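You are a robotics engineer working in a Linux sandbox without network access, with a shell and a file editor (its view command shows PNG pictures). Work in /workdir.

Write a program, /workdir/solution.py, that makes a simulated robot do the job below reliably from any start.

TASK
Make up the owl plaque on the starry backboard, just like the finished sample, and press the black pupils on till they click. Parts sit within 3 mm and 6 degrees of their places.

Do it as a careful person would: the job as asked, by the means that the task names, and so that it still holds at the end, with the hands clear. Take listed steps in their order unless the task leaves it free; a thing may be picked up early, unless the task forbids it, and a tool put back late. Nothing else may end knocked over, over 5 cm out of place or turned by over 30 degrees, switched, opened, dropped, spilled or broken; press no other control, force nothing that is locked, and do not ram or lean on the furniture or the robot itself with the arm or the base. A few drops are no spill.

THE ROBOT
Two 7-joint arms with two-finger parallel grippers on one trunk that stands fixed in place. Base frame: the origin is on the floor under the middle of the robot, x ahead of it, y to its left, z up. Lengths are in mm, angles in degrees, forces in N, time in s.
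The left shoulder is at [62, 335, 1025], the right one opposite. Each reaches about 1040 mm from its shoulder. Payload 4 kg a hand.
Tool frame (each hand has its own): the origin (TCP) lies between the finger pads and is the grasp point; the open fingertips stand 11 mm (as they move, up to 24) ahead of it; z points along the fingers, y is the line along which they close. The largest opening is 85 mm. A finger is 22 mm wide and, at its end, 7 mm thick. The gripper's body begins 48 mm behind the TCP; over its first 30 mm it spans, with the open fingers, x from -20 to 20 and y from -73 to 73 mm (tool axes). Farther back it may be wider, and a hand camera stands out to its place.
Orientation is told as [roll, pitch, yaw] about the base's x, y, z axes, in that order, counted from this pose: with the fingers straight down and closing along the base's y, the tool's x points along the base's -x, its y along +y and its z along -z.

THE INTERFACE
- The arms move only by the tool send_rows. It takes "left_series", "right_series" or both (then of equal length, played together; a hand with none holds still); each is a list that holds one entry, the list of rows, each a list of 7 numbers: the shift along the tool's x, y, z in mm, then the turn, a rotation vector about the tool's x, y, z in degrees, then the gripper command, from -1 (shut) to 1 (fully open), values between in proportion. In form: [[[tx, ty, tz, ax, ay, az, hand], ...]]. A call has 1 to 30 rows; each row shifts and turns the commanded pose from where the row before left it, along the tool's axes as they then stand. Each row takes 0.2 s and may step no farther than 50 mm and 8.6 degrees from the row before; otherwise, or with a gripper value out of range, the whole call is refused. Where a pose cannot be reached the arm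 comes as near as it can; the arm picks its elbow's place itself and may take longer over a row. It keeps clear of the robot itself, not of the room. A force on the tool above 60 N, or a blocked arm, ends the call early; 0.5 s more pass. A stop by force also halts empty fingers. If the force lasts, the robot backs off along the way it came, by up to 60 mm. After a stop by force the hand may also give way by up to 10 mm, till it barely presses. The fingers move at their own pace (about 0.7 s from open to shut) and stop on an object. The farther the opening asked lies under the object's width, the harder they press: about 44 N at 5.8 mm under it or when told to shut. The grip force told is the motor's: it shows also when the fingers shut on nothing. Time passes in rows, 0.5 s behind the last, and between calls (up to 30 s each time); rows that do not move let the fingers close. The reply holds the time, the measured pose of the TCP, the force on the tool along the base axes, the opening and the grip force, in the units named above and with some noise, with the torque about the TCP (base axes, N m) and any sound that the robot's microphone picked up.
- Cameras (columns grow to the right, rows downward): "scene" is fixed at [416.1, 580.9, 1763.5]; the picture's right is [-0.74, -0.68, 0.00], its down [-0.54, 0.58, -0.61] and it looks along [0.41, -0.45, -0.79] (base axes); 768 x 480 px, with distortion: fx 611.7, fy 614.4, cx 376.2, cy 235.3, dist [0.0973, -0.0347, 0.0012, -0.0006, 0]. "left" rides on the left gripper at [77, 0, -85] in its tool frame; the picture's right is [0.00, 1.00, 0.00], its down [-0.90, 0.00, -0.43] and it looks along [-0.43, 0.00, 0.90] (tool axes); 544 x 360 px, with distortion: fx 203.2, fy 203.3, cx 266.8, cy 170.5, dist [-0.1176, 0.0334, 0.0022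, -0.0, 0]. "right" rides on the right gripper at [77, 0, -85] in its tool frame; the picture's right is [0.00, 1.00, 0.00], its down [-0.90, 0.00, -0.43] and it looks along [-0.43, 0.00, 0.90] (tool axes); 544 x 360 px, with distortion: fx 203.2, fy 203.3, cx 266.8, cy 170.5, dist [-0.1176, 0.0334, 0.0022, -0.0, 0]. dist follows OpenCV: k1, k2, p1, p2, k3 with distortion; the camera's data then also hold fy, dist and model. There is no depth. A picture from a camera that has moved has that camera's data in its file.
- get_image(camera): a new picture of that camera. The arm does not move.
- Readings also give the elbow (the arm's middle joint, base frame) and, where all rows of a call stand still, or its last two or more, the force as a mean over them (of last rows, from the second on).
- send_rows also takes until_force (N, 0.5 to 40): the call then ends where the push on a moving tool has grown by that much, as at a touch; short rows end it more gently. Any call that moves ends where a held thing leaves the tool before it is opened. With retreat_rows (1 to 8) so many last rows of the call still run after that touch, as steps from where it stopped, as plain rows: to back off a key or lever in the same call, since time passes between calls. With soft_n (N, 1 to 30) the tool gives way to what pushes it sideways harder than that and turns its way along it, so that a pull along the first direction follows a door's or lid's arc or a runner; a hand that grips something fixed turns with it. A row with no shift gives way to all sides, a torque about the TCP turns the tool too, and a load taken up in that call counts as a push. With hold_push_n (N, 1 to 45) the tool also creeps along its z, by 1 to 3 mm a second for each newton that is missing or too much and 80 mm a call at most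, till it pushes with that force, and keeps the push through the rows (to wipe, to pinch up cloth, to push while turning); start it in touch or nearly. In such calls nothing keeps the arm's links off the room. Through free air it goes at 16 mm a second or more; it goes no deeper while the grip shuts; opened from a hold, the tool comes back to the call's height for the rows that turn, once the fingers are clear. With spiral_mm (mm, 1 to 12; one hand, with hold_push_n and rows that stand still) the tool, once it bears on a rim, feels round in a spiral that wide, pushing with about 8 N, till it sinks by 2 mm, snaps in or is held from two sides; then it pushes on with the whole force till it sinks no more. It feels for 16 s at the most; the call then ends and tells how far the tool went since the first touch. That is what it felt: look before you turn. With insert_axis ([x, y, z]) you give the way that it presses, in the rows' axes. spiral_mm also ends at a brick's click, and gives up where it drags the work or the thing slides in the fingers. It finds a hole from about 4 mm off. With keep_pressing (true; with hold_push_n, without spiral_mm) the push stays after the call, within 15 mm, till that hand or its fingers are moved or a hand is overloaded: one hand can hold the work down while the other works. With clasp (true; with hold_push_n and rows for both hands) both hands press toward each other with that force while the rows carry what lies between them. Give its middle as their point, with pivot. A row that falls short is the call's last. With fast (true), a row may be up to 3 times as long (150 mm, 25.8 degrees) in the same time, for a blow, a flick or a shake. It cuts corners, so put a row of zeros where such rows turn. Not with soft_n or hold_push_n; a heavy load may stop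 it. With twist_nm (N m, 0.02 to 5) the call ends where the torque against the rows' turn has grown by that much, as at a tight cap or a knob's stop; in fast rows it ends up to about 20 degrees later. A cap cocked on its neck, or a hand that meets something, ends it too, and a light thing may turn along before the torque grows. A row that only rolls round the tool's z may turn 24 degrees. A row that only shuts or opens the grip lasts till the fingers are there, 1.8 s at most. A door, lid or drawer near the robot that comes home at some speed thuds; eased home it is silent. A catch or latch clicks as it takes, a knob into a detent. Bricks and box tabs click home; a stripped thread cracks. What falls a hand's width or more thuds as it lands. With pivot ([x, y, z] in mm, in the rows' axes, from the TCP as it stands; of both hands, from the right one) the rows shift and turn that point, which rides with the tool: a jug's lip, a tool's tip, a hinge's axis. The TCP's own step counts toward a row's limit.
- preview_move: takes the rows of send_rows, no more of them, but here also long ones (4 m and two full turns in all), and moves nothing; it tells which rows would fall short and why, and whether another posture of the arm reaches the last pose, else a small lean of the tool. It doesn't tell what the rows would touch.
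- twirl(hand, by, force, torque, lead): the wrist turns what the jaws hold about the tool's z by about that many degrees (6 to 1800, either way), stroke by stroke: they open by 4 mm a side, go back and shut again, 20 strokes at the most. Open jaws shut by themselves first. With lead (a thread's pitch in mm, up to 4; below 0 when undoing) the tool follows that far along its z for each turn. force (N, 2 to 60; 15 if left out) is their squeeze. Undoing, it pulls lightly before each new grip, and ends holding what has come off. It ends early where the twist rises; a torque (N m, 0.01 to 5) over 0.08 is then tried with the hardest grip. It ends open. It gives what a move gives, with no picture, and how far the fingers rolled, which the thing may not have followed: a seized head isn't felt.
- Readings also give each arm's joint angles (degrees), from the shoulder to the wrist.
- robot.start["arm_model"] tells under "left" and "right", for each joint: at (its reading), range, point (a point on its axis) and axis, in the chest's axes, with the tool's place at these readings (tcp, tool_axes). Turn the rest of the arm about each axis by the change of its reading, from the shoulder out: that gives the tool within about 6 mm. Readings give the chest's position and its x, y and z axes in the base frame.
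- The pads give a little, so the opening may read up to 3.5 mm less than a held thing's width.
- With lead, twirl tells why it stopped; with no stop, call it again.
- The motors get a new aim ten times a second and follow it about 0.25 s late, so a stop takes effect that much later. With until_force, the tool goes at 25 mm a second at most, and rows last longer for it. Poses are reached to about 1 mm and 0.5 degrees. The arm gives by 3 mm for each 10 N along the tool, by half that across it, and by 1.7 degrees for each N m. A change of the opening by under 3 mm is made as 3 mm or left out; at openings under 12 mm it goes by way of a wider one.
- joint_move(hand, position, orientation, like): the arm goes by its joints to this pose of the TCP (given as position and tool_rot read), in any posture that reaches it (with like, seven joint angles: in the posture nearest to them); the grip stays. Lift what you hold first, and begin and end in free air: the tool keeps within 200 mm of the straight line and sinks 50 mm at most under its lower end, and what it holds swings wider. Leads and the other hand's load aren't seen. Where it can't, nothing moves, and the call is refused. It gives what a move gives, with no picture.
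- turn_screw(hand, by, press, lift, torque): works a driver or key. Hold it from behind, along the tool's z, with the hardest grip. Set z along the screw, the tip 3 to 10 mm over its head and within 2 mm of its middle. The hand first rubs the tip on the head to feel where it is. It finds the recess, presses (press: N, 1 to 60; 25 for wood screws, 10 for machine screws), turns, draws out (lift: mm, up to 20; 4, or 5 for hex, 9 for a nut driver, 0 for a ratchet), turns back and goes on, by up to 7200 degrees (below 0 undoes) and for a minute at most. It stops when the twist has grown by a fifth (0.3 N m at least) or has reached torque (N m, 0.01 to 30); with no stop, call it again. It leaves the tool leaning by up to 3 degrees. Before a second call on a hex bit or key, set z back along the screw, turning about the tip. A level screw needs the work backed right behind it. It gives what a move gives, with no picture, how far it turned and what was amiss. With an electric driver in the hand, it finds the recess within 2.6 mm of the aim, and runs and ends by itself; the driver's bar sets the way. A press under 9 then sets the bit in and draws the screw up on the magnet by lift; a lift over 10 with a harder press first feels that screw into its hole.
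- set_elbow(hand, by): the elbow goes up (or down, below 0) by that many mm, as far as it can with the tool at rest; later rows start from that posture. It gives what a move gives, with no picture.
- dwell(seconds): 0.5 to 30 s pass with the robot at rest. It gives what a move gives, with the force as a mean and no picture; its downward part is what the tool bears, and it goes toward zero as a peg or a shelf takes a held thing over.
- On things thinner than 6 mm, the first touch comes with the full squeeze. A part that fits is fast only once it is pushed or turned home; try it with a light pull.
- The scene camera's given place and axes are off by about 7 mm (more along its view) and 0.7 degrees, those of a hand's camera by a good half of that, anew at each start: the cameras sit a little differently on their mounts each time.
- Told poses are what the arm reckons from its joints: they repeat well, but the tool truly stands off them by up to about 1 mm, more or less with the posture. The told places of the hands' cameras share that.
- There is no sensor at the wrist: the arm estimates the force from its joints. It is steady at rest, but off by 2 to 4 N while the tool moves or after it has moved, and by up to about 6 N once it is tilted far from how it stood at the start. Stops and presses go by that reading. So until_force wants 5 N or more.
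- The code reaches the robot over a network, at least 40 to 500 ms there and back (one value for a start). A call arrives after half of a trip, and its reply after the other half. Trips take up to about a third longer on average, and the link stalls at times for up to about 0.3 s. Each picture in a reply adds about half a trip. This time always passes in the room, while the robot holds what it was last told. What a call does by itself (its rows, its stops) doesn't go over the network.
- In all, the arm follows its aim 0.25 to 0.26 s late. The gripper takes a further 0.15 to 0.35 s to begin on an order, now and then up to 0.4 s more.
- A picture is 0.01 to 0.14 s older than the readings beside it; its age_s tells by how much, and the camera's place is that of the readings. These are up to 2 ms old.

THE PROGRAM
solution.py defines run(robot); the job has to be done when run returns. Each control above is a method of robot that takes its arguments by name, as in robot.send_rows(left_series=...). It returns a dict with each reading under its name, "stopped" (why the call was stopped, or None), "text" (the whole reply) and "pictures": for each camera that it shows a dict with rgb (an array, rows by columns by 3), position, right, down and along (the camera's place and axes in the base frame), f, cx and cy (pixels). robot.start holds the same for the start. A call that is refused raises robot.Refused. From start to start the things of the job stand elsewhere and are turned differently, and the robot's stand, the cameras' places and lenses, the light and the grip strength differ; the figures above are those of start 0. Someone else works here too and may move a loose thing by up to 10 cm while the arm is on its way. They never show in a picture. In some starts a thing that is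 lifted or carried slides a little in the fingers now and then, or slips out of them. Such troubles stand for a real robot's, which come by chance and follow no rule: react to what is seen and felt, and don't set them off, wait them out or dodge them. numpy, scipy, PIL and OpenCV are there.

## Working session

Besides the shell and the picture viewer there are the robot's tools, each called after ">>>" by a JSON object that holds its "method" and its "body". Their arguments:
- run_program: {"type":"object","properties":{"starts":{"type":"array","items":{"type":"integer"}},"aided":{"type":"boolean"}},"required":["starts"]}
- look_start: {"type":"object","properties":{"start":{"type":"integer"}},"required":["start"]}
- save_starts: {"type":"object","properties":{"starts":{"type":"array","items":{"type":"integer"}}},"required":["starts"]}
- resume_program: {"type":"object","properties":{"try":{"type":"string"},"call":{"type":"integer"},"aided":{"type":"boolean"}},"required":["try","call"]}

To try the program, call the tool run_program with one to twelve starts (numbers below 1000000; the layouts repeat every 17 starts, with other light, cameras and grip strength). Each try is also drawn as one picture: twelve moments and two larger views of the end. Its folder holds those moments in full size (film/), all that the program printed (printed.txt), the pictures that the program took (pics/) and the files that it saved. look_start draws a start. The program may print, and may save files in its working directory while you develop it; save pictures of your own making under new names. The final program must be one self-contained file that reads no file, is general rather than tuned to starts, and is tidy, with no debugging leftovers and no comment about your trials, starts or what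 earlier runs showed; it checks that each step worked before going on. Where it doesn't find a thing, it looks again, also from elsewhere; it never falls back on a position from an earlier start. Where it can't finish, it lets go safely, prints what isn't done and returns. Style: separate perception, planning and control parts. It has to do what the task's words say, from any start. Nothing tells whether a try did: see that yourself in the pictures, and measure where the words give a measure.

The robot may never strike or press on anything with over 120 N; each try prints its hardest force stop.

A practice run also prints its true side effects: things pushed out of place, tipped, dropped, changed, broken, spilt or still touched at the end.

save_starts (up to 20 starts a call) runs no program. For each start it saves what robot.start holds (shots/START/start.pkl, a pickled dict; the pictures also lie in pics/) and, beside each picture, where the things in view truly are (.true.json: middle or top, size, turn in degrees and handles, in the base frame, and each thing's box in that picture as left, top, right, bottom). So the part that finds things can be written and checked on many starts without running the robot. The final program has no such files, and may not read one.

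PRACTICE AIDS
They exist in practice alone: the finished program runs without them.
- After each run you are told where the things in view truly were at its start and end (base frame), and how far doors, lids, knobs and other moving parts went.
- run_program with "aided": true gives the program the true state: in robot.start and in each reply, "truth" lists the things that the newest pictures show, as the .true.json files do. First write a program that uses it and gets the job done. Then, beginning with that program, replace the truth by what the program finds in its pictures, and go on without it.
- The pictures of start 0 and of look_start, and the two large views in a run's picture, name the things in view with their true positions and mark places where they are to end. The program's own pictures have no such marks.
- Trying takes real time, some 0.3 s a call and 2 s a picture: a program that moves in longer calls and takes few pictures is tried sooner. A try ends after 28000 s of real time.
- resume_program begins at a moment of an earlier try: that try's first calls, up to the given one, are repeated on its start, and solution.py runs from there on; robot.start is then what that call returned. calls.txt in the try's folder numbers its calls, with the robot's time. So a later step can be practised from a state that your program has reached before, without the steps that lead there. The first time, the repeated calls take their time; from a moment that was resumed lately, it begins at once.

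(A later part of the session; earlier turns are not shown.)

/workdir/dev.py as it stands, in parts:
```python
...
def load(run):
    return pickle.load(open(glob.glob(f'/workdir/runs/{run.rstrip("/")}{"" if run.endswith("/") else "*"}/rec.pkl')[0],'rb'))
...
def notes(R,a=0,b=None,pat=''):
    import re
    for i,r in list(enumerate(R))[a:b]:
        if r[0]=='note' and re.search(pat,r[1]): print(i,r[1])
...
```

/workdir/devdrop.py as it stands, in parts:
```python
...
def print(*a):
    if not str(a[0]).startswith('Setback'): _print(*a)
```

```bash
cd /workdir && sed -n 1,300p src/e_job.py
```

```text
# ======================================================================================
# The job
# ======================================================================================

SURVEY_HEIGHT = 280.0
SURVEY_STATIONS = [(500, 130, 0), (610, 130, 8), (720, 130, 18), (720, 400, 18), (610, 400, 8), (500, 400, 0)]
REST = (380, 480, 290)
CALIBRATION_VIEWS = [(0, 130), (-80, 110), (0, 70), (80, 110)]
INSPECTION_VIEWS = [(-80, 110), (0, 130), (80, 110)]
SURE_SCORE = 0.45
FOUND_SCORE = 0.6
BOARD_SPREAD = (3, 3, 0.6, 0.15, 0.15, 1.5)
GRIPPED_SPREAD = (1.5, 0.7, 0.4, 0.2, 0.2, 4)
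HELD_SPREAD = (0.5, 0.2, 0.3, 0.3, 0.6, 0.5)
SLID_SPREAD = (4, 0.3, 2, 0.5, 6, 1)
ASKEW_SPREAD = (1, 1, 0.3, 0.3, 0.3, 1)
SEATED_SPREAD = (0.4, 0.4, 4, 1.5, 1.5, 2)
SEATING_FORCES = (12, 18)
CLICKING_FORCES = (14, 20, 26, 32)
HOME_GAP = 1.3
ATTEMPTS = 8


class Job:
    def __init__(self, robot):
        self.arms = {side: Arm(robot, side) for side in ("left", "right")}
        self.scene = Scene()
        self.resting = set()
        self.vacated = []
        self.home = set()

    # ---- Moving about ----

    def planner(self, part=None):
        return Planner(self.scene, {side: arm.reach for side, arm in self.arms.items()}, part)

    def travel(self, arm, goal):
        """Takes a hand to a goal, once the other one is out of the way."""
        for other in self.arms.values():
            if other is not arm:
                self.rest(other)
        self.resting.discard(arm.side)
        self.go(arm, goal)

    def go(self, arm, goal):
        """Takes a hand, open unless it holds a part, to a goal over everything in its way."""
        load = arm.load
        points = hand_cloud(arm.opening if load else FULL_OPENING)
        if load:
            kind = load.part.kind
            points = np.vstack([points, apply(load.pose, np.vstack([kind.footprint, kind.skin[::5]]))])
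        else:
            arm.aim_grip(FULL_OPENING)
            if arm.tangled:
                arm.untangle()
        corners = self.planner(load and load.part).route(arm.side, arm.pose, goal, arm.turn_to(goal), points)
        arm.move(*corners, goal, step=25 if load else 40)

    def rest(self, arm):
        if arm.side not in self.resting:
            self.go(arm, tool_pose(np.multiply(REST, (1, arm.outward, 1)), 0))
            arm.note_posture()
            self.resting.add(arm.side)

    def arm_for(self, pose):
        """The arm to look at a pose with: the nearer one, or the one at work if it is near enough."""
        return min(self.arms.values(), key=lambda arm: -arm.outward * pose[1, 3] + 200 * (arm.side in self.resting))

    def tour(self, arm, target, stations):
        """Views of a target pose from each (winding, height) that is in reach."""
        for winding, height in stations:
            tool = self.planner().viewpoint(arm.side, target[:3, 3], winding, height)
            if tool is not None:
                self.travel(arm, tool)
                yield arm.look()

    # ---- Getting to know the table ----

    def survey(self):
        """Pictures of the whole table, each with the arm that took it."""
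        shots = []
        for arm, (x, y, tilt) in product(self.arms.values(), SURVEY_STATIONS):
            self.travel(arm, tool_pose((x, arm.outward * y, SURVEY_HEIGHT), 0, tilt))
            shots.append((arm, arm.shoot()))
        return shots

    def prepare(self):
        """Finds the backboard, calibrates both cameras on it and maps the table."""
        for arm in self.arms.values():
            arm.rise(max(SURVEY_HEIGHT - arm.pose[2, 3], 0))
        for arm in sorted(self.arms.values(), key=lambda arm: -arm.outward * arm.pose[1, 3]):
            self.rest(arm)
        shots = self.survey()
        views = [arm.view(shot) for arm, shot in shots]
        boards = agreed_sightings(views, BOARD)
        if not boards:
            raise Setback("the backboard is not in sight")
        self.scene.board = boards[0].pose
        self.scene.bare, self.scene.clutter = map_clutter(views, [(BOARD, self.scene.board)])
        for arm in reversed(self.arms.values()):
            self.feel_table(arm)
            self.calibrate(arm)
        self.take_stock([arm.view(shot) for arm, shot in shots])

    def take_stock(self, views):
        """Takes the best sightings for the parts that are missing, the large parts first, and maps the rest."""
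        scene = self.scene
        for kind in KINDS:
            for sighting in agreed_sightings(views, kind) if scene.missing(kind) else []:
                refuted = any(part.kind is kind and gap(part.pose, sighting.pose) < 20 for part in self.vacated)
                if scene.missing(kind) and sighting.score > 0.3 and scene.is_free(sighting.pose) and not refuted:
                    scene.loose.append(Part(kind, sighting.pose))
        scene.bare, scene.clutter = map_clutter(views, scene.things())

    def feel_table(self, arm):
        """Finds the table's height with the shut fingertips, on bare cloth near the backboard."""
        tools = [tool_pose((*spot, 70), arm.reach.bearing(spot)) for spot in self.scene.free_spots(45)]
        tools.sort(key=lambda tool: gap(tool, self.scene.board) + 200 * arm.reach.strain(tool))
        for tool in tools[:16:4]:
            self.travel(arm, tool)
            if arm.look().share_of("cloth", EYE, levelled(arm.pose, 0)) < 0.95:
                continue
            arm.grip(0)
            arm.lower(22, step=5)
            touched = arm.lower(50, force=5, step=2)
            if touched:
                arm.table_height += apply(arm.pose, (0, 0, fingertip(0)))[2]
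            arm.rise(60)
            if touched:
                return
        raise Setback("there is no bare place to feel the table")

    def calibrate(self, arm):
        """Finds how the hand's camera really sits, from views of the stars."""
        for _ in range(3):
            views = list(self.tour(arm, self.scene.board, CALIBRATION_VIEWS))
            found = [(view, board) for view, board in zip(views, map(recognise_board, views)) if board is not None]
            if found:
                self.scene.board = levelled(found[-1][1], 0)
            if len(found) >= 3:
                mount, board, misfit = calibrate(*zip(*found))
                if misfit < 0.8:
                    arm.mount, self.scene.board = mount, board
                    return
        raise Setback(f"the {arm.side} camera could not be calibrated")

    # ---- Keeping up with the table ----

    def notice(self, view, wanted):
        """Updates the loose parts in a close view. The wanted part counts as lost unless it is seen."""
        scene = self.scene
        if wanted.askew:
            sighting = fit([view], wanted.kind, wanted.pose, ASKEW_SPREAD, frame(*wanted.pose[:3, 3]))
            wanted.pose = sighting.pose
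            if sighting.score < 0.35:
                scene.lose(wanted)
        for kind in KINDS:
            shown = [part for part in scene.loose if part.kind is kind and not part.askew and (
                part is wanted or view.share_seen(kind, part.pose) > 0.9 and gap(part.pose, view.camera) < 200)]
            sightings = [s for s in detect(view, kind) if s.score > SURE_SCORE] if shown else []
            for part in shown:
                near = [s for s in sightings if gap(s.pose, part.pose) < 15]
                if near:
                    part.pose = levelled(near[0].pose, 0)
                elif part is wanted or view.share_of("cloth", kind, part.pose) > 0.4:
                    scene.lose(part)

    def sight(self, kind, near):
        """Sightings of a part that is not yet known, from three sides round a pose; the likeliest first."""
        scene = self.scene
        views = list(self.tour(self.arm_for(near), levelled(near, 0), INSPECTION_VIEWS))
        if gap(near, scene.board) < 200:
            any(self.track_board(view) for view in reversed(views))
        things, relief = scene.things(), scene.relief(0)
        return [sighting for sighting in locate([view.unexplained(things) for view in views], kind, near, relief)
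                if sighting.score > FOUND_SCORE and scene.bears(kind, sighting.pose, relief)
                and not any(other is kind and gap(pose, sighting.pose) < 12 for other, pose in things)]

    def search(self, kind, near):
        """Looks for a missing part round a pose, and more closely if it shows up far from there."""
        sightings = self.sight(kind, near)
        if sightings and gap(sightings[0].pose, near) > 70:
            sightings = self.sight(kind, sightings[0].pose)
        if sightings:
            self.scene.add(kind, sightings[0].pose)

    def find_lost(self):
        """Looks for each part that has left its pose, since it may lie in the way."""
        while self.scene.lost:
            part = self.scene.lost.pop()
            self.vacated.append(part)
            if self.scene.missing(part.kind):
                self.search(part.kind, part.pose)

    def find_anywhere(self, kind):
        """Looks for a missing part on the backboard, and then all over the table."""
        self.search(kind, self.scene.board)
        if self.scene.missing(kind):
            self.take_stock([arm.view(shot) for arm, shot in self.survey()])
        if self.scene.missing(kind):
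            raise Setback(f"no {kind.name} is in sight")

    def track_board(self, view):
        """Updates the backboard's pose from a view, if it is about where it was. Tells whether it is."""
        sighting = fit([view.behind(self.scene.plaque())], BOARD, self.scene.board, BOARD_SPREAD)
        if sighting.score > 0.55:
            self.scene.board = sighting.pose
        return sighting.score > 0.55

    def find_board(self, arm):
        """Looks for a backboard that has been moved, and gives a view of it."""
        arm.rise(40)
        for view in self.tour(arm, self.scene.board, CALIBRATION_VIEWS):
            board = recognise_board(view)
            if board is not None:
                self.scene.board = levelled(board, 0)
                return view
        raise Setback("the backboard is not where it was")

    # ---- Taking a part ----

    def plan(self, place, current):
        """The best transfer of any loose part of the right kind, staying with the current one if it will do."""
        parts = self.scene.parts(place.kind)
        if not parts:
            raise Setback(f"the {place.kind.name} is out of sight")
        options = []
        for part in [part for part in parts if part.askew] or parts:
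            def favoured(hold, part=part):
                kept = current is not None and current.part is part and self.hovers(part, hold)
                return (0 if kept else 0.7) + (0.3 if hold.side in self.resting else 0)

            options.append(self.planner(part).transfer(place, favoured))
        if not any(options):
            self.scene.lose(parts[0])
            raise Setback(f"there is no way to take the {place.kind.name}")
        return min(filter(None, options), key=by_cost)

    def hovers(self, part, hold):
        """Whether a hand hangs over a part, about ready for a hold."""
        step = untwist(inv(self.arms[hold.side].pose) @ raised(part.pose @ hold.tool, LOOK_HEIGHT))
        return norm(step[:3]) < 20 and norm(step[3:]) < 7

    def approach(self, place):
        """Plans, goes over the part and looks, till the plan holds for what is seen there."""
        transfer = None
        for _ in range(5):
            earlier, transfer = transfer, self.plan(place, transfer)
            arm, part = self.arms[transfer.hold.side], transfer.part
            if earlier is not None and earlier.part is part and self.hovers(part, transfer.hold):
                return arm, transfer
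            self.travel(arm, raised(part.pose @ transfer.hold.tool, LOOK_HEIGHT))
            self.notice(arm.look(), part)
            if part not in self.scene.loose:
                break
        raise Setback(f"the {place.kind.name} is not where it was seen")

    def pick(self, arm, transfer):
        """Grips a part, and sees how it sits in the fingers. After a failure the part has to be found anew."""
        part, hold = transfer.part, transfer.hold
        tool = part.pose @ hold.tool
        try:
            self.close_on(arm, tool, transfer)
            exact = transfer.stopover is None and not transfer.rescue
            pose = self.see_grip(arm.look(), part, hold) if exact else inv(arm.pose) @ part.pose
        except Setback:
            self.scene.botched.append(tool)
            self.scene.lose(part)
            raise
        arm.load = Load(part, hold, pose, arm.opening)

    @staticmethod
    def close_on(arm, tool, transfer):
        """Lowers the open fingers to a pose round a part, and shuts them."""
        name, width = transfer.part.kind.name, transfer.hold.width
        arm.aim_grip(transfer.opening)
        arm.move(raised(tool, 18), step=10)
        arm.settle(raised(tool, 18), tolerance=0.6)
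        touched = arm.lower(arm.pose[2, 3] - tool[2, 3], step=3)
        height = arm.pose[2, 3] - tool[2, 3]
        if touched and height > (3.5 if transfer.rescue else 2):
            raise Setback(f"the fingers met something over the {name}")
        if abs(height) > 0.6 and not (touched and transfer.rescue):
            arm.move(tool)
        arm.grip(0)
        if not (4 if transfer.rescue else max(width - 5, 2)) < arm.opening < width + (4 if transfer.rescue else 2.5):
            raise Setback(f"the grip on the {name} is {arm.opening:.0f} mm wide")

    @staticmethod
    def see_grip(view, part, hold):
        """The pose in the tool's frame of a part that the fingers have just centred."""
        jaws = frame(*view.tool[:2, 3], 0, heading_and_tilt(view.tool)[0])
        off_centre = (inv(jaws) @ part.pose @ hold.tool)[1, 3]
        centred = jaws @ frame(y=-off_centre) @ inv(jaws) @ part.pose
        sighting = fit([view], part.kind, centred, GRIPPED_SPREAD, jaws, (4, 2.5, 1.5, 1.5))
        if sighting.score < SURE_SCORE:
            raise Setback(f"the {part.kind.name} does not sit in the fingers as planned")
        return inv(view.tool) @ sighting.pose
```

```bash
cd /workdir && sed -n 301,560p src/e_job.py; grep -n -A16 '^PLACES' src_v3/a_models.py
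```

```text
    @staticmethod
    def check_grip(view, load):
        """Updates a held part's pose, which may have slid in the fingers on the way."""
        kind, start, axes = load.part.kind, view.tool @ load.pose, view.tool @ frame(z=load.pose[2, 3])
        kept = fit([view], kind, start, HELD_SPREAD, axes, (4, 2.5, 1.5, 1.5))
        slid = fit([view], kind, start, SLID_SPREAD, axes, (10, 8, 6, 4, 2.5, 1.5, 1.5))
        sighting = slid if slid.score > kept.score + 0.15 else kept
        if sighting.score < SURE_SCORE:
            raise Setback(f"the {kind.name} has slid in the fingers")
        load.pose = inv(view.tool) @ sighting.pose

    # ---- Putting a part down ----

    def carry(self, arm, pose):
        self.travel(arm, pose @ inv(arm.load.pose))

    @staticmethod
    def let_go(arm):
        """Opens a little, and leaves straight upward."""
        arm.load = None
        arm.grip(min(arm.opening + 1 + RELEASE_EXTRA, FULL_OPENING))
        arm.rise(20, step=7)
        arm.aim_grip(FULL_OPENING)
        arm.rise(LOOK_HEIGHT - 20, step=10)

    def set_down(self, arm, pose):
        self.carry(arm, raised(pose, 18))
        arm.press(18, TOUCH_FORCE)
        arm.load.part.pose = levelled(arm.load_pose, 0)
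        self.let_go(arm)

    def lay_flat(self, arm):
        """Leans a rescued part toward level just over the cloth, lets it go and draws the fingers back."""
        part = arm.load.part
        tools = self.planner(part).landing(arm.load.actual_hold)
        if tools is None:
            raise Setback(f"there is no room to lay the {part.kind.name} down")
        upright, leaned = tools
        self.travel(arm, raised(upright, 25))
        arm.move(raised(leaned, 20), step=15)
        arm.lower(arm.pose[2, 3] - leaned[2, 3])
        part.pose = arm.load_pose
        arm.load = None
        self.scene.loose.remove(part)
        arm.grip(arm.opening + 1 + RELEASE_EXTRA)
        arm.move(raised(leaned @ frame(z=-22), 2), step=5)
        arm.move(raised(leaned @ frame(z=-22), 25), raised(upright, 50))
        self.search(part.kind, part.pose)

    def line_up(self, arm, place):
        """Brings a held part over its pegs, and finds its seat by one picture of both."""
        load = arm.load
        for _ in range(3):
            cost, goal = self.planner(load.part).best_seat(load.actual_hold, place)
            if cost == np.inf:
                raise Setback(f"the {place.name} cannot be seated with this grip")
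            turn = inv(self.scene.goal(place)) @ goal
            self.carry(arm, raised(goal, place.peg_length + 5))
            view = arm.look()
            self.check_grip(view, load)
            if self.track_board(view.behind([(load.part.kind, view.tool @ load.pose)])):
                goal = self.scene.goal(place) @ turn
                return Seat(place, goal, self.planner(load.part).release_height(load.actual_hold, goal))
            self.find_board(arm)
        raise Setback("the backboard does not stay in place")

    @staticmethod
    def offset(arm, seat):
        """Where a held part is, from its seat."""
        return arm.load_pose[:3, 3] - seat.pose[:3, 3]

    def push_down(self, arm, seat, force):
        """Pushes a held part toward its seat, as far as the fingers may follow. Gives its offset."""
        if seat.release:
            arm.lower(self.offset(arm, seat)[2] - seat.release, force, step=2)
        else:
            arm.press(self.offset(arm, seat)[2], force)
        return self.offset(arm, seat)

    def engage(self, arm, seat, misses):
        """Lowers a held part lightly till it takes its pegs. Each miss is noted, and shifts the next aim."""
        peg_length = seat.place.peg_length
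        for _ in range(3):
            arm.settle(frame(*next_aim(misses), peg_length + 2.5) @ seat.pose @ inv(arm.load.pose))
            offset = self.push_down(arm, seat, TOUCH_FORCE)
            if offset[2] < peg_length - 1.2:
                return True
            misses.append(offset[:2])
            arm.rise(3)
        return False

    def drive(self, arm, seat):
        """Pushes an engaged part ever harder till it is down or clicks. Tells whether it stayed on its pegs."""
        snaps = seat.place.kind is PUPIL
        start = offset = self.offset(arm, seat)
        for force in CLICKING_FORCES if snaps else SEATING_FORCES:
            if arm.heard_click if snaps else offset[2] < seat.release + HOME_GAP:
                break
            offset = self.push_down(arm, seat, force)
            jammed, skidded = offset[2] > seat.place.peg_length - 2.5, norm((offset - start)[:2]) > 2.5
            if (jammed or skidded) and not (snaps and arm.heard_click):
                arm.rise(seat.place.peg_length + 3 - offset[2], step=5)
                return False
        return True

    def seat(self, arm, place):
        """Puts a held part on its pegs, looking again whenever a few tries have failed."""
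        misses = []
        for _ in range(4):
            seat = self.line_up(arm, place)
            arm.heard_click = False
            if self.engage(arm, seat, misses) and self.drive(arm, seat):
                down = arm.heard_click if place.kind is PUPIL else self.offset(arm, seat)[2] < HOME_GAP
                self.scene.loose.remove(arm.load.part)
                self.scene.seated.append(place)
                self.let_go(arm)
                if self.verify(arm, place) < 3.5 and down:
                    self.home.add(place)
                return
        raise Setback(f"the {place.name} would not go on the pegs")

    def height_seen(self, view, place):
        """How far over its place a view shows a part to sit on its pegs; None if it does not show it there."""
        goal = self.scene.goal(place)
        view = view.behind([(kind, pose) for kind, pose in self.scene.plaque() if pose[2, 3] > goal[2, 3] + 4])
        sightings = [fit([view], place.kind.plugged, raised(goal, height), SEATED_SPREAD)
                     for height in np.arange(0, place.peg_length - 1, 6)]
        best = max(sightings, key=by_score)
        if best.score > SURE_SCORE and self.scene.sits_at(place, best.pose):
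            return best.pose[2, 3] - goal[2, 3]
        return None

    def verify(self, arm, place):
        """Checks by a picture that a part has stayed on its pegs. Gives its height over its place."""
        view = arm.look()
        if not self.track_board(view):
            view = self.find_board(arm)
        height = self.height_seen(view, place)
        if height is None:
            self.scene.unseat(place)
            raise Setback(f"the {place.name} cannot be seen on the pegs")
        return height

    def push_home(self, place):
        """Presses a part that is on its pegs with the fingertips, till it is felt to be down or clicks."""
        hold = self.planner().push(place)
        arm = self.arms[hold.side]
        self.travel(arm, raised(self.scene.goal(place) @ hold.tool, LOOK_HEIGHT))
        self.verify(arm, place)
        tool = raised(self.scene.goal(place) @ hold.tool, -TIP_CLEARANCE)
        arm.grip(hold.width)
        arm.move(raised(tool, place.peg_length + 3), step=10)
        arm.settle(raised(tool, place.peg_length + 3), tolerance=0.6)
        arm.heard_click = False
        for force in TOUCH_FORCE, *(CLICKING_FORCES if place.kind is PUPIL else SEATING_FORCES):
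            arm.press(arm.pose[2, 3] - tool[2, 3], force)
            down = arm.pose[2, 3] - tool[2, 3] < HOME_GAP + 0.5
            if arm.heard_click if place.kind is PUPIL else down:
                break
        arm.rise(place.peg_length + 3, step=7)
        self.let_go(arm)
        self.verify(arm, place)
        if not (down or arm.heard_click):
            raise Setback(f"the {place.name} would not go all the way down")
        self.home.add(place)

    def inspect(self):
        """Looks over the whole plaque. A part that no view shows on its pegs counts as lost."""
        scene = self.scene
        unseen = list(scene.seated)
        for view in self.tour(self.arm_for(scene.board), scene.board, CALIBRATION_VIEWS):
            self.track_board(view)
            unseen = [place for place in unseen if self.height_seen(view, place) is None]
            if not unseen:
                return
        for place in unseen:
            scene.unseat(place)
            self.home.discard(place)
        raise Setback(f"not seen on the plaque: {', '.join(place.name for place in unseen)}")

    # ---- The whole ----

    def fill(self, place):
        """Brings a part to a place, with a change of grip on the way where one is needed."""
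        for _ in range(8):
            arm, transfer = self.approach(place)
            self.pick(arm, transfer)
            if transfer.stopover is not None:
                self.set_down(arm, transfer.stopover)
            elif transfer.rescue:
                self.lay_flat(arm)
            else:
                return self.seat(arm, place)
        raise Setback(f"no grip will do for the {place.name}")

    def free_hand(self, arm):
        """Gets a hand empty and clear: a part that it still holds is laid on bare cloth."""
        load = arm.load
        if arm.holding:
            arm.rise(20)
            spot = self.planner(load.part).stopover({load.hold: 0}, {load.hold: 0})[2]
            self.set_down(arm, load.part.pose if spot is None else spot)
            return self.scene.lose(load.part)
        if load:
            load.part.pose = levelled(arm.load_pose, 0)
            self.scene.lose(load.part)
        if arm.side not in self.resting:
            self.let_go(arm)

    def attempt(self, step, *arguments):
        """Does a step. After a setback it frees the hands and gives False."""
        try:
            step(*arguments)
            return True
        except Setback as setback:
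            print(f"Setback: {setback}.")
        for arm in [*self.arms.values()] * 2:
            try:
                if arm.load or arm.command < 1:
                    self.free_hand(arm)
            except Setback as setback:
                print(f"Setback: {setback}.")
        return False

    def advance(self, place):
        """Takes the next step that a place needs."""
        if self.scene.lost:
            self.find_lost()
        elif place in self.scene.seated:
            self.push_home(place)
        elif self.scene.parts(place.kind):
            self.fill(place)
        else:
            self.find_anywhere(place.kind)

    def assemble(self):
        """Works through the places in order, the pupils last; one that keeps failing waits for the others."""
        failures = Counter()
        while True:
            due = [place for place in [*self.scene.seated, *self.scene.open_places()]
                   if place not in self.home and failures[place] < ATTEMPTS]
            if not due:
                return
            place = min(due, key=lambda p: (p.kind is PUPIL, failures[p] // 3))
            failures[place] += not self.attempt(self.advance, place)


def run(robot):
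    job = Job(robot)
    if any(job.attempt(job.prepare) for _ in range(3)):
        job.assemble()
        if not job.attempt(job.inspect):
            job.assemble()
    for arm in job.arms.values():
        job.attempt(job.rest, arm)
    undone = [place.name for place in PLACES if place not in job.home]
    print(f"Not done: {', '.join(undone)}." if undone else "The owl plaque is complete.")
319:PLACES = [
320-    Place("left wing", WING, frame(-46.75, -25.35, 9, -8.1), 11),
321-    Place("right wing", WING, frame(46.75, -25.35, 9, 8.1), 11),
322-    Place("branch", BRANCH, frame(0, -81.5, 9), 20),
323-    Place("head", HEAD, frame(0, 47, 9), 24.5),
324-    Place("body", BODY, frame(0, -29.3, 9), 20, ("left wing", "right wing")),
325-    Place("feet", FEET, frame(0, -81.5, 18), 11, ("branch",)),
326-    Place("heart", HEART, frame(0, -29.3, 18), 11, ("body",)),
327-    Place("beak", BEAK, frame(0, 24.95, 18), 11, ("head",)),
328-    Place("left eye disc", EYE, frame(-22, 47, 18), 15.5, ("head",)),
329-    Place("right eye disc", EYE, frame(22, 47, 18), 15.5, ("head",)),
330-    Place("left pupil", PUPIL, frame(-22, 47, 27), 6.5, ("left eye disc",)),
331-    Place("right pupil", PUPIL, frame(22, 47, 27), 6.5, ("right eye disc",)),
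332-]
333-KINDS = sorted(dict.fromkeys(place.kind for place in PLACES), key=lambda kind: -kind.radius)
```

```bash
cd /workdir && cat devhooks.py devtail.py devdrop.py && cat dev.py && cat t8.py && ls -d tries/* 2>/dev/null | tail -8; ls
```

```text
_cal=calibrate
def calibrate(views,boards):
    m0=views[0].mount; m,b,e=_cal(views,boards); _REC.append(('note','cal %s %s misfit %.2f %s %s'%(np.round(untwist(inv(m0)@m),2).tolist(),_fmt(b),e,[len(v.stars) for v in views],[round(float(a.table_height),1) for a in _JOB[0].arms.values()]))); return m,b,e
_fit=fit
def fit(views,kind,start,*a,**k):
    s=_fit(views,kind,start,*a,**k)
    import sys; by=sys._getframe(1).f_code.co_name
    if by not in('detect','locate','<listcomp>','height_seen'):
        ax=a[1] if len(a)>1 else start
        _REC.append(('fit',by,_kn(kind),start,s.pose,s.score,a,k))
        _REC.append(('note','  fit %s %s %.2f d=%s'%(by,kind.name,s.score,np.round(untwist(inv(ax)@s.pose@inv(start)@ax),2).tolist())))
    return s
def _kn(k): return k.name
def _sight(j,r,kind,near): _REC.append(('note','LOCATE %s near %s: %s'%(kind.name,_fmt(near),[(_fmt(s.pose),round(float(lean_of(s.pose))),round(float(s.score),2)) for s in r[:2]])))
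def _wrap(cls,name,f):
    g=getattr(cls,name)
    def w(self,*a,**k):
        try: r=g(self,*a,**k)
        except Setback as e:
            if not getattr(e,'noted',0): e.noted=1; _REC.append(('note','SETBACK in %s: %s'%(name,e)))
            raise
        f(self,r,*a); return r
    setattr(cls,name,w)
_wrap(Job,'plan',lambda j,t,place,*a:_REC.append(('note','PLAN %s %s at %s w%.0f head/tilt %s cost %.1f stop %s'%(place.name,t.hold.side,_fmt(t.part.pose),t.hold.width,np.round(heading_and_tilt(t.part.pose@t.hold.tool)).tolist(),t.cost,('RESCUE' if t.rescue else None) if t.stopover is None else _fmt(t.stopover)))))
_wrap(Job,'verify',lambda j,r,arm,place:_REC.append(('note','SEATED %s %.1f'%(place.name,r))))
_wrap(Job,'engage',lambda j,r,arm,seat,m:_REC.append(('note','ENGAGE %s %s %s misses %s at %s rel %.1f'%(seat.place.name,arm.side,r,np.round(m,1).tolist(),np.round(j.offset(arm,seat),1).tolist(),seat.release))))
_wrap(Job,'drive',lambda j,r,arm,seat:_REC.append(('note','DRIVE %s %s at %s %s'%(seat.place.name,r,np.round(j.offset(arm,seat),1).tolist(),'click' if arm.heard_click else ''))))
_wrap(Job,'height_seen',lambda j,r,v,place:None if r is not None else _REC.append(('note','UNSEEN %s'%place.name)))
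_wrap(Job,'push_home',lambda j,r,place:_REC.append(('note','PUSHED %s'%place.name)))
_wrap(Job,'lay_flat',lambda j,r,arm:_REC.append(('note','FLIP done')))
_wrap(Job,'sight',_sight)
_wrap(Arm,'untangle',lambda *a:_REC.append(('note','FLIP untangled')))
for _n in('pick','seat','approach','set_down','advance','prepare','free_hand','inspect'): _wrap(Job,_n,lambda *a:None)


# ---- dev only ----
import pickle as _pk, time as _time, traceback as _tb
_REC=[]; _run=run; _JOB=[]
def _fmt(T): return np.round([*T[:3,3],yaw_of(T)],1).tolist()
def _note(*a):
    print(*a); _REC.append(('note',' '.join(map(str,a))))
_shoot=Arm.shoot
def _shoot2(self):
    r=self.robot.get_image(camera=self.side); s=(r['pictures'][self.side],self.opening)
    import inspect
    _REC.append(('shot',self.side,s,dict(told_mount=self.told_mount,mount=self.mount,table=self.table_height,pose=self.pose,by=[f.function for f in inspect.stack()[1:4]],truth=r.get('truth'),scene=_snap())))
    return s
Arm.shoot=_shoot2
def _snap():
    if not _JOB: return None
    s=_JOB[0].scene
    return dict(board=s.board,loose=[(_kn(p.kind),p.pose) for p in s.loose],seated=[(p.name,p.pose) for p in s.seated])
_follow=Arm.follow
def _follow2(self,poses,**o):
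    r=_follow(self,poses,**o)
    _REC.append(('move',self.side,poses[-1],self.pose,o,{k:v for k,v in self.reply.items() if k not in('pictures','arm_model')}))
    return r
Arm.follow=_follow2
_init=Job.__init__
def _init2(self,robot): _init(self,robot); _JOB.append(self)
Job.__init__=_init2
exec(open('/workdir/devhooks.py').read())
def run(robot):
    t0=_time.process_time()
    try: _run(robot)
    except Exception: print(_tb.format_exc()[-500:])
    finally:
        j=_JOB[0]; _REC.append(('end',_snap(),j.scene.bare.values,j.scene.clutter.values,{h:(a.told_mount,a.mount,a.table_height) for h,a in j.arms.items()}))
        _pk.dump(_REC,open('rec.pkl','wb')); print('cpu %.0f s, sim %.0f s, %d pictures'%(_time.process_time()-t0,max(a.reply['t'] for a in j.arms.values()),sum(r[0]=='shot' for r in _REC)))
# ---- practice only: lets parts fall on the way, to exercise the recovery ----
_DROP={'on':None,'done':Counter(),'rng':None}
_lu=Job.line_up
def _lu2(self,arm,place):
    if _DROP['rng'] is None: _DROP['rng']=np.random.default_rng(int(abs(self.scene.board[0,3])*1000))
    if any(w in place.name for w in _WHICH) and not _DROP['done'][place.name]: _DROP['on']=place.name
    try: return _lu(self,arm,place)
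    finally: _DROP['on']=None
Job.line_up=_lu2
_fo=Arm.follow
def _fo2(self,poses,**o):
    if _DROP['on'] and self.load and not o:
        name=_DROP['on']; _DROP['on']=None; _DROP['done'][name]+=1
        d=np.array([gap(p,poses[-1]) for p in poses]); want=min(_DROP['rng'].uniform(25,135),d[0]); j=max(int(np.argmax(d<want)),2)
        rows=[[*map(float,untwist(inv(a)@b)),self.command] for a,b in zip(poses,poses[1:])][:j+3]
        for r in rows[j-1:]: r[6]=float(min(2*(self.opening+8)/85-1,1))
        for f in range(0,len(rows),30): self.reply=self.robot.send_rows(**{f"{self.side}_series":[rows[f:f+30]]})
        self.command=rows[-1][6]; self.load.slipped=True
        _REC.append(('note','DROP '+name)); raise Setback('drop')
    return _fo(self,poses,**o)
Arm.follow=_fo2
_att=Job.attempt
_print=print
def print(*a):
    if not str(a[0]).startswith('Setback'): _print(*a)
import pickle,glob,json,time
exec(''.join(open(f).read() for f in sorted(glob.glob('/workdir/src/[a-c]_*.py'))))
KK={k.name:k for k in KINDS+[BOARD]}|{'pupil-side':PUPIL,'pupil-down':PUPIL}
def reading(r,h):
    T=np.eye(4); T[:3,:3]=Rotation.from_euler('xyz',r[h+'_tool_rot'],degrees=True).as_matrix()@np.diag([-1.,1,-1]); T[:3,3]=r[h+'_position']; return T
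def draw(view,items,name=None,zoom=4,crop=None,pad=25):
    if crop is None:
        P=np.vstack([view.project(apply(T,np.vstack(k.solids))) for k,T in items]); lo=np.maximum(P.min(0)-pad,0).astype(int); hi=np.minimum(P.max(0)+pad,view.size).astype(int)
    else: lo,hi=np.array(crop[:2]),np.array(crop[2:])
    im=cv2.resize(view.rgb[lo[1]:hi[1],lo[0]:hi[0],::-1],None,fx=zoom,fy=zoom,interpolation=cv2.INTER_CUBIC).copy()
    for k,T in items:
        pts,n,fl,tr=expected_edges(view,k,T); uv=view.project(apply(T,pts)); s=view.sample(view.unhidden,uv)
        for p,q in zip(uv,s): cv2.circle(im,tuple(np.int32(((p-lo+.5)*zoom-.5)*16)),14,(0,0,255) if q>.99 else (255,0,255),-1,cv2.LINE_AA,4)
    if name: cv2.imwrite(name,im)
    return im
def sheet(ims,name,cols=4,w=360,h=300):
    out=np.zeros((h*((len(ims)+cols-1)//cols),w*cols,3),np.uint8)
    for i,im in enumerate(ims):
        s=min(w/im.shape[1],h/im.shape[0]); im=cv2.resize(im,None,fx=s,fy=s,interpolation=cv2.INTER_AREA)[:h,:w]
        out[i//cols*h:i//cols*h+im.shape[0],i%cols*w:i%cols*w+im.shape[1]]=im
    cv2.imwrite(name,out)
def dataset():
    A=pickle.load(open('runs/004_start2/log.pkl','rb')); M={'left':[],'right':[]}; out=[]
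    for a,b in zip(A,A[1:]):
        if a[0]=='move' and b[0]!='move': M[b[1]].append(inv(reading(a[2],b[1]))@camera_pose(b[2]['pictures'][b[1]]))
    told={h:M[h][0]@twist(np.mean([untwist(inv(M[h][0])@m) for m in M[h]],0)) for h in M}
    for l in A:
        if l[0]=='move': continue
        p=l[2]['pictures'][l[1]]; w=42.5*(1+float(l[0][4:])) if l[0].startswith('grip') else 85
        out.append((l[0],l[1],View(p,camera_pose(p)@inv(told[l[1]]),told[l[1]],w)))
    return out
def load(run):
    return pickle.load(open(glob.glob(f'/workdir/runs/{run.rstrip("/")}{"" if run.endswith("/") else "*"}/rec.pkl')[0],'rb'))
def fmt(T): return np.round([*T[:3,3],yaw_of(T)],1).tolist()
def ft(T): return np.round([*T[:3,3],*heading_and_tilt(T)],1).tolist()
def mkview(r,final=None):
    _,side,(p,w),m=r; told,mount,table=(m['told_mount'],m['mount'],m['table']) if final is None else final[side]
    return View(p,raised(camera_pose(p)@inv(told),-table),mount,w)
def mkscene(snap,end):
    s=Scene(); s.board=snap['board']; K=KK; P={p.name:p for p in PLACES}
    s.loose=[Part(K[n],T) for n,T in snap['loose']]; s.seated=[P[n] for n,T in snap['seated']]; s.bare=Raster(8.,end[2]); s.clutter=Raster(8.,end[3]); return s
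def trace(R,a=0,b=None):
    for i,r in list(enumerate(R))[a:b]:
        if r[0]=='move':
            h=r[1]; p=r[5]; print(i,h[0],p['t'],ft(r[2]),'err',np.round(r[3][:3,3]-r[2][:3,3],1).tolist(),'F',p[h+'_wrist_force'],'w',p[h+'_grip_width'],'q',[round(q) for q in p[h+'_joint angles']],r[4] or '',(p['stopped'] or '')[:70],{k:v for k,v in p.items() if 'sound' in k or 'heard' in k} or '')
        elif r[0]=='shot': print(i,'shot',r[3]['by'])
        elif r[0]=='note': print(i,r[1])
def mapim(s):
    c=s.clutter.values; im=cv2.applyColorMap(np.uint8(np.clip(c*1.1,0,255)),cv2.COLORMAP_JET); im[(c==0)]=(60,60,60); im[(s.bare.values>0)&(c==0)]=(150,220,220)
    im=cv2.resize(im,None,fx=8,fy=8,interpolation=cv2.INTER_NEAREST); r=s.relief(0).values; im[:r.shape[0],:r.shape[1]][r>0]=(255,255,255)
    return np.ascontiguousarray(im.transpose(1,0,2)[::-1,::-1])
def notes(R,a=0,b=None,pat=''):
    import re
    for i,r in list(enumerate(R))[a:b]:
        if r[0]=='note' and re.search(pat,r[1]): print(i,r[1])
def fitims(R,pat='',a=0,b=None,zoom=4):
    import re
    K=KK; out=[]; shot=None
    for i,r in list(enumerate(R))[:b]:
        if r[0]=='shot': shot=r
        if r[0]=='fit' and i>=a and re.search(pat,r[1]+' '+r[2]):
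            im=draw(mkview(shot),[(K[r[2]],r[4])],zoom=zoom,pad=14); cv2.putText(im,'%d %s %.2f'%(i,r[1],r[5]),(4,int(im.shape[1]/14)),0,im.shape[1]/420,(255,255,255),2); out.append(im)
    return out
def truths(R,pat,a=0,b=None):
    last=None
    for i,r in list(enumerate(R))[a:b]:
        t=r[5].get('truth') if r[0]=='move' else r[3]['truth'] if r[0]=='shot' else None
        s=[(*map(int,x['centre']),int(x['yaw']),x['tilt']) for x in t or [] if any(p in x['name'] for p in pat.split('|'))]
        if r[0]=='move':
            h=r[1]; p=r[5]; print(i,h[0],p['t'],ft(r[3]),'F',p[h+'_wrist_force'],'w',p[h+'_grip_width'],r[4].get('until_force',''),'STOP' if p['stopped'] else '',p.get('heard') or '',s if s!=last else ''); last=s
        elif r[0]=='note' and 'track_board' not in r[1]: print(i,r[1])
def find(R,pat):
    import re
    return [i for i,r in enumerate(R) if r[0]=='note' and re.search(pat,r[1])]
def lineups(R,a,b,zoom=4,half=60):
    K={k.name:k for k in KINDS}; out=[]
    for i,r in list(enumerate(R))[a:b]:
        if r[0]=='shot' and 'line_up' in r[3]['by']:
            v=mkview(r); f=[x for x in R[i:i+8] if x[0]=='fit']; k=K[f[0][2]]; s=f[1] if f[1][5]>f[0][5]+.15 else f[0]
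            im=draw(v,[(k,s[4]),(BOARD,f[2][4])],zoom=2,crop=(100,20,440,300))
            for p in v.project(apply(f[2][4],STARS)):
                cv2.circle(im,tuple(np.int32(((p-(100,20)+.5)*2-.5)*16)),100,(0,255,0),1,cv2.LINE_AA,4)
            cv2.putText(im,'%d %.2f b%.2f'%(i,s[5],f[2][5]),(4,30),0,1,(255,255,255),2); out.append(im)
    return out
from dev import *
import sys,re
for d in sorted(glob.glob(f'runs/{sys.argv[1]}_*'),key=lambda s:int(s.split('start')[1])):
    R=load(d[5:]+'/'); out=[]
    for i,r in enumerate(R):
        if r[0]!='note': continue
        if re.match(r'ENGAGE',r[1]) and 'misses []' not in r[1]: m=re.match(r'ENGAGE (.*) (l|r)\w+ (\w+) misses (.*) at',r[1]); out.append(f'{i} {m[1]} {m[2]} {len(eval(m[4]))}miss'+('' if m[3]=='True' else ' F'))
        if re.match(r'DRIVE.* False|PUSHED (?!body)|UNSEEN|DRAG|FLIP|DROP',r[1]): out.append(f'{i} '+r[1])
        if 'check_grip' in r[1] and 'check_grip' in str(R[i-2][1]):
            a,b=R[i-3],R[i-1]
            if b[5]>a[5]+.15 or a[5]<.6: out.append(f'{i} SLID {a[2]} {a[5]:.2f} '+r[1].split(a[2])[1])
        if re.match('LOCATE',r[1]): out.append(f'{i} '+re.sub(' near [^:]*','',r[1].split('), (')[0][7:]))
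        if re.match('SETBACK',r[1]) and not r[1].endswith('drop'): out.append(f'{i} !'+r[1].split(': ',1)[1][4:60])
    print(d[9:],'|',' | '.join(out))
ba1.py
ba2.py
build.sh
col.py
dev.py
devdrop.py
devhooks.py
devtail.py
ed.py
exp1.py
exp2.py
exp3.py
exp4.py
final.py
lib0.py
lib1.py
mock.py
off.py
or1.py
or2.py
p1.py
p2.py
p3.py
pics
pu.py
runs
sh1.py
shots
solution.py
src
src_v1
src_v2
src_v3
start0
t1.py
t10.py
t11.py
t12.py
t13.py
t14.py
t15.py
t16.py
t17.py
t18.py
t19.py
t2.py
t20.py
t3.py
t4.py
t5.py
t6.py
t7.py
t8.py
t9.py
v
```

```bash
cd /workdir && python3 - <<'P'
from dev import *
R=load('018_start16/')
notes(R,0,None,'^cal|ENGAGE|DRIVE|SEATED')
print(R[-1][4])
P
```

```text
43 cal [1.68, 2.33, -3.76, -0.5, 0.07, 0.03] [600.2, 80.5, 0.0, -90.3] misfit 0.25 [31, 31, 26, 29] [760.0, 759.9]
59 cal [1.66, 0.48, -6.06, 0.14, 0.01, 0.01] [600.9, 79.5, 0.0, -90.1] misfit 0.14 [31, 37, 30, 33] [759.6, 759.9]
85 ENGAGE head right True misses [] at [0.0, -0.5, -0.1] rel 0.0
86 DRIVE head True at [0.0, -0.5, -0.1] 
93 SEATED head 1.4
177 ENGAGE beak left False misses [[0.1, 0.1], [-0.6, -0.8], [1.3, -0.7]] at [1.5, -0.7, 13.6] rel 0.0
188 ENGAGE beak left True misses [[0.1, 0.1], [-0.6, -0.8], [1.3, -0.7]] at [-0.4, 0.5, 9.7] rel 0.0
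191 DRIVE beak False at [-0.4, 0.4, 13.7] 
207 ENGAGE beak left True misses [[0.1, 0.1], [-0.6, -0.8], [1.3, -0.7]] at [-0.3, 1.0, 9.6] rel 0.0
209 DRIVE beak True at [-0.2, 1.2, -0.2] 
216 SEATED beak -1.0
296 ENGAGE left eye disc left False misses [[0.2, 0.4], [-0.8, 0.1], [0.2, -1.0]] at [0.0, -1.0, 18.3] rel 0.0
310 ENGAGE left eye disc left True misses [[0.2, 0.4], [-0.8, 0.1], [0.2, -1.0], [1.7, -0.2]] at [-0.4, 1.5, 13.9] rel 0.0
312 DRIVE left eye disc True at [0.8, 1.0, -1.1] 
319 SEATED left eye disc 0.2
396 ENGAGE right eye disc left True misses [[0.0, -0.3]] at [-0.4, 1.2, 13.3] rel 0.0
398 DRIVE right eye disc True at [0.8, 0.9, -0.6] 
405 SEATED right eye disc -1.1
429 ENGAGE left wing left True misses [] at [0.1, -0.3, -0.2] rel 0.0
430 DRIVE left wing True at [0.1, -0.3, -0.2] 
437 SEATED left wing -0.7
480 ENGAGE right wing left True misses [[0.9, 0.1], [0.2, -0.0]] at [-0.8, -0.1, -0.7] rel 0.0
481 DRIVE right wing True at [-0.8, -0.1, -0.7] 
488 SEATED right wing -0.2
509 ENGAGE branch left True misses [] at [0.6, -0.1, 0.2] rel 0.0
510 DRIVE branch True at [0.6, -0.1, 0.2] 
517 SEATED branch 1.3
545 ENGAGE feet right True misses [] at [0.2, -0.4, 8.8] rel 0.0
547 DRIVE feet True at [-0.0, 0.9, -0.1] 
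554 SEATED feet 0.1
593 ENGAGE body left False misses [[-1.0, 0.3], [0.8, -0.6], [0.0, 0.5]] at [0.0, 0.6, 22.0] rel 9.6
613 ENGAGE body left False misses [[-1.0, 0.3], [0.8, -0.6], [0.0, 0.5], [-1.1, -1.2], [0.5, -0.8], [0.1, 0.6]] at [1.1, 1.1, 22.0] rel 9.7
633 ENGAGE body left True misses [[-1.0, 0.3], [0.8, -0.6], [0.0, 0.5], [-1.1, -1.2], [0.5, -0.8], [0.1, 0.6], [1.5, 0.6], [-0.5, -0.6]] at [-0.7, 1.3, 9.8] rel 9.9
634 DRIVE body True at [-0.7, 1.3, 9.8] 
641 SEATED body -0.7
646 SEATED body -0.8
658 SEATED body -0.9
744 ENGAGE heart left False misses [[0.0, 0.5], [-0.1, -0.6], [0.9, -0.2]] at [1.2, -0.3, 13.9] rel 0.0
756 ENGAGE heart left True misses [[0.0, 0.5], [-0.1, -0.6], [0.9, -0.2]] at [-0.4, 0.8, 0.5] rel 0.0
757 DRIVE heart True at [-0.4, 0.8, 0.5] 
764 SEATED heart -0.7
845 ENGAGE left pupil left True misses [[0.0, -0.4]] at [-1.1, 1.0, 4.7] rel 0.0
847 DRIVE left pupil True at [0.0, 0.2, 0.0] click
854 SEATED left pupil 0.8
910 ENGAGE right pupil right True misses [] at [0.2, -0.5, 1.6] rel 0.0
912 DRIVE right pupil True at [0.5, -0.7, 0.6] click
919 SEATED right pupil 0.9
{'left': (array([[-8.81602621e-04, -9.02302865e-01, -4.31101800e-01,
         7.63000000e+01],
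       [ 9.99999273e-01, -1.15003358e-03,  3.62041195e-04,
        -6.00000000e-01],
       [-8.22452353e-04, -4.31101168e-01,  9.02303223e-01,
        -8.45000000e+01],
       [ 0.00000000e+00,  0.00000000e+00,  0.00000000e+00,
         1.00000000e+00]]), array([[-9.48309251e-04, -9.03343600e-01, -4.28916591e-01,
         7.84833336e+01],
       [ 9.99998954e-01, -1.32495920e-03,  5.79565247e-04,
         1.05576912e+00],
       [-1.09184354e-03, -4.28915593e-01,  9.03343911e-01,
        -9.01766692e+01],
       [ 0.00000000e+00,  0.00000000e+00,  0.00000000e+00,
         1.00000000e+00]]), np.float64(759.5737308848344)), 'right': (array([[ 2.95069381e-04, -9.02168106e-01, -4.31384540e-01,
         7.70000000e+01],
       [ 9.99999110e-01, -2.95069381e-04,  1.30109276e-03,
         2.00000000e-01],
       [-1.30109276e-03, -4.31384540e-01,  9.02167216e-01,
        -8.38000000e+01],
       [ 0.00000000e+00,  0.00000000e+00,  0.00000000e+00,
         1.00000000e+00]]), array([[ 2.96522390e-04, -8.98383812e-01, -4.39211154e-01,
         7.65224850e+01],
       [ 9.99996589e-01, -8.73410574e-04,  2.46163898e-03,
         1.86976996e+00],
       [-2.59510828e-03, -4.39210386e-01,  8.98380489e-01,
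        -8.82019224e+01],
       [ 0.00000000e+00,  0.00000000e+00,  0.00000000e+00,
         1.00000000e+00]]), np.float64(759.8738784795564))}
```

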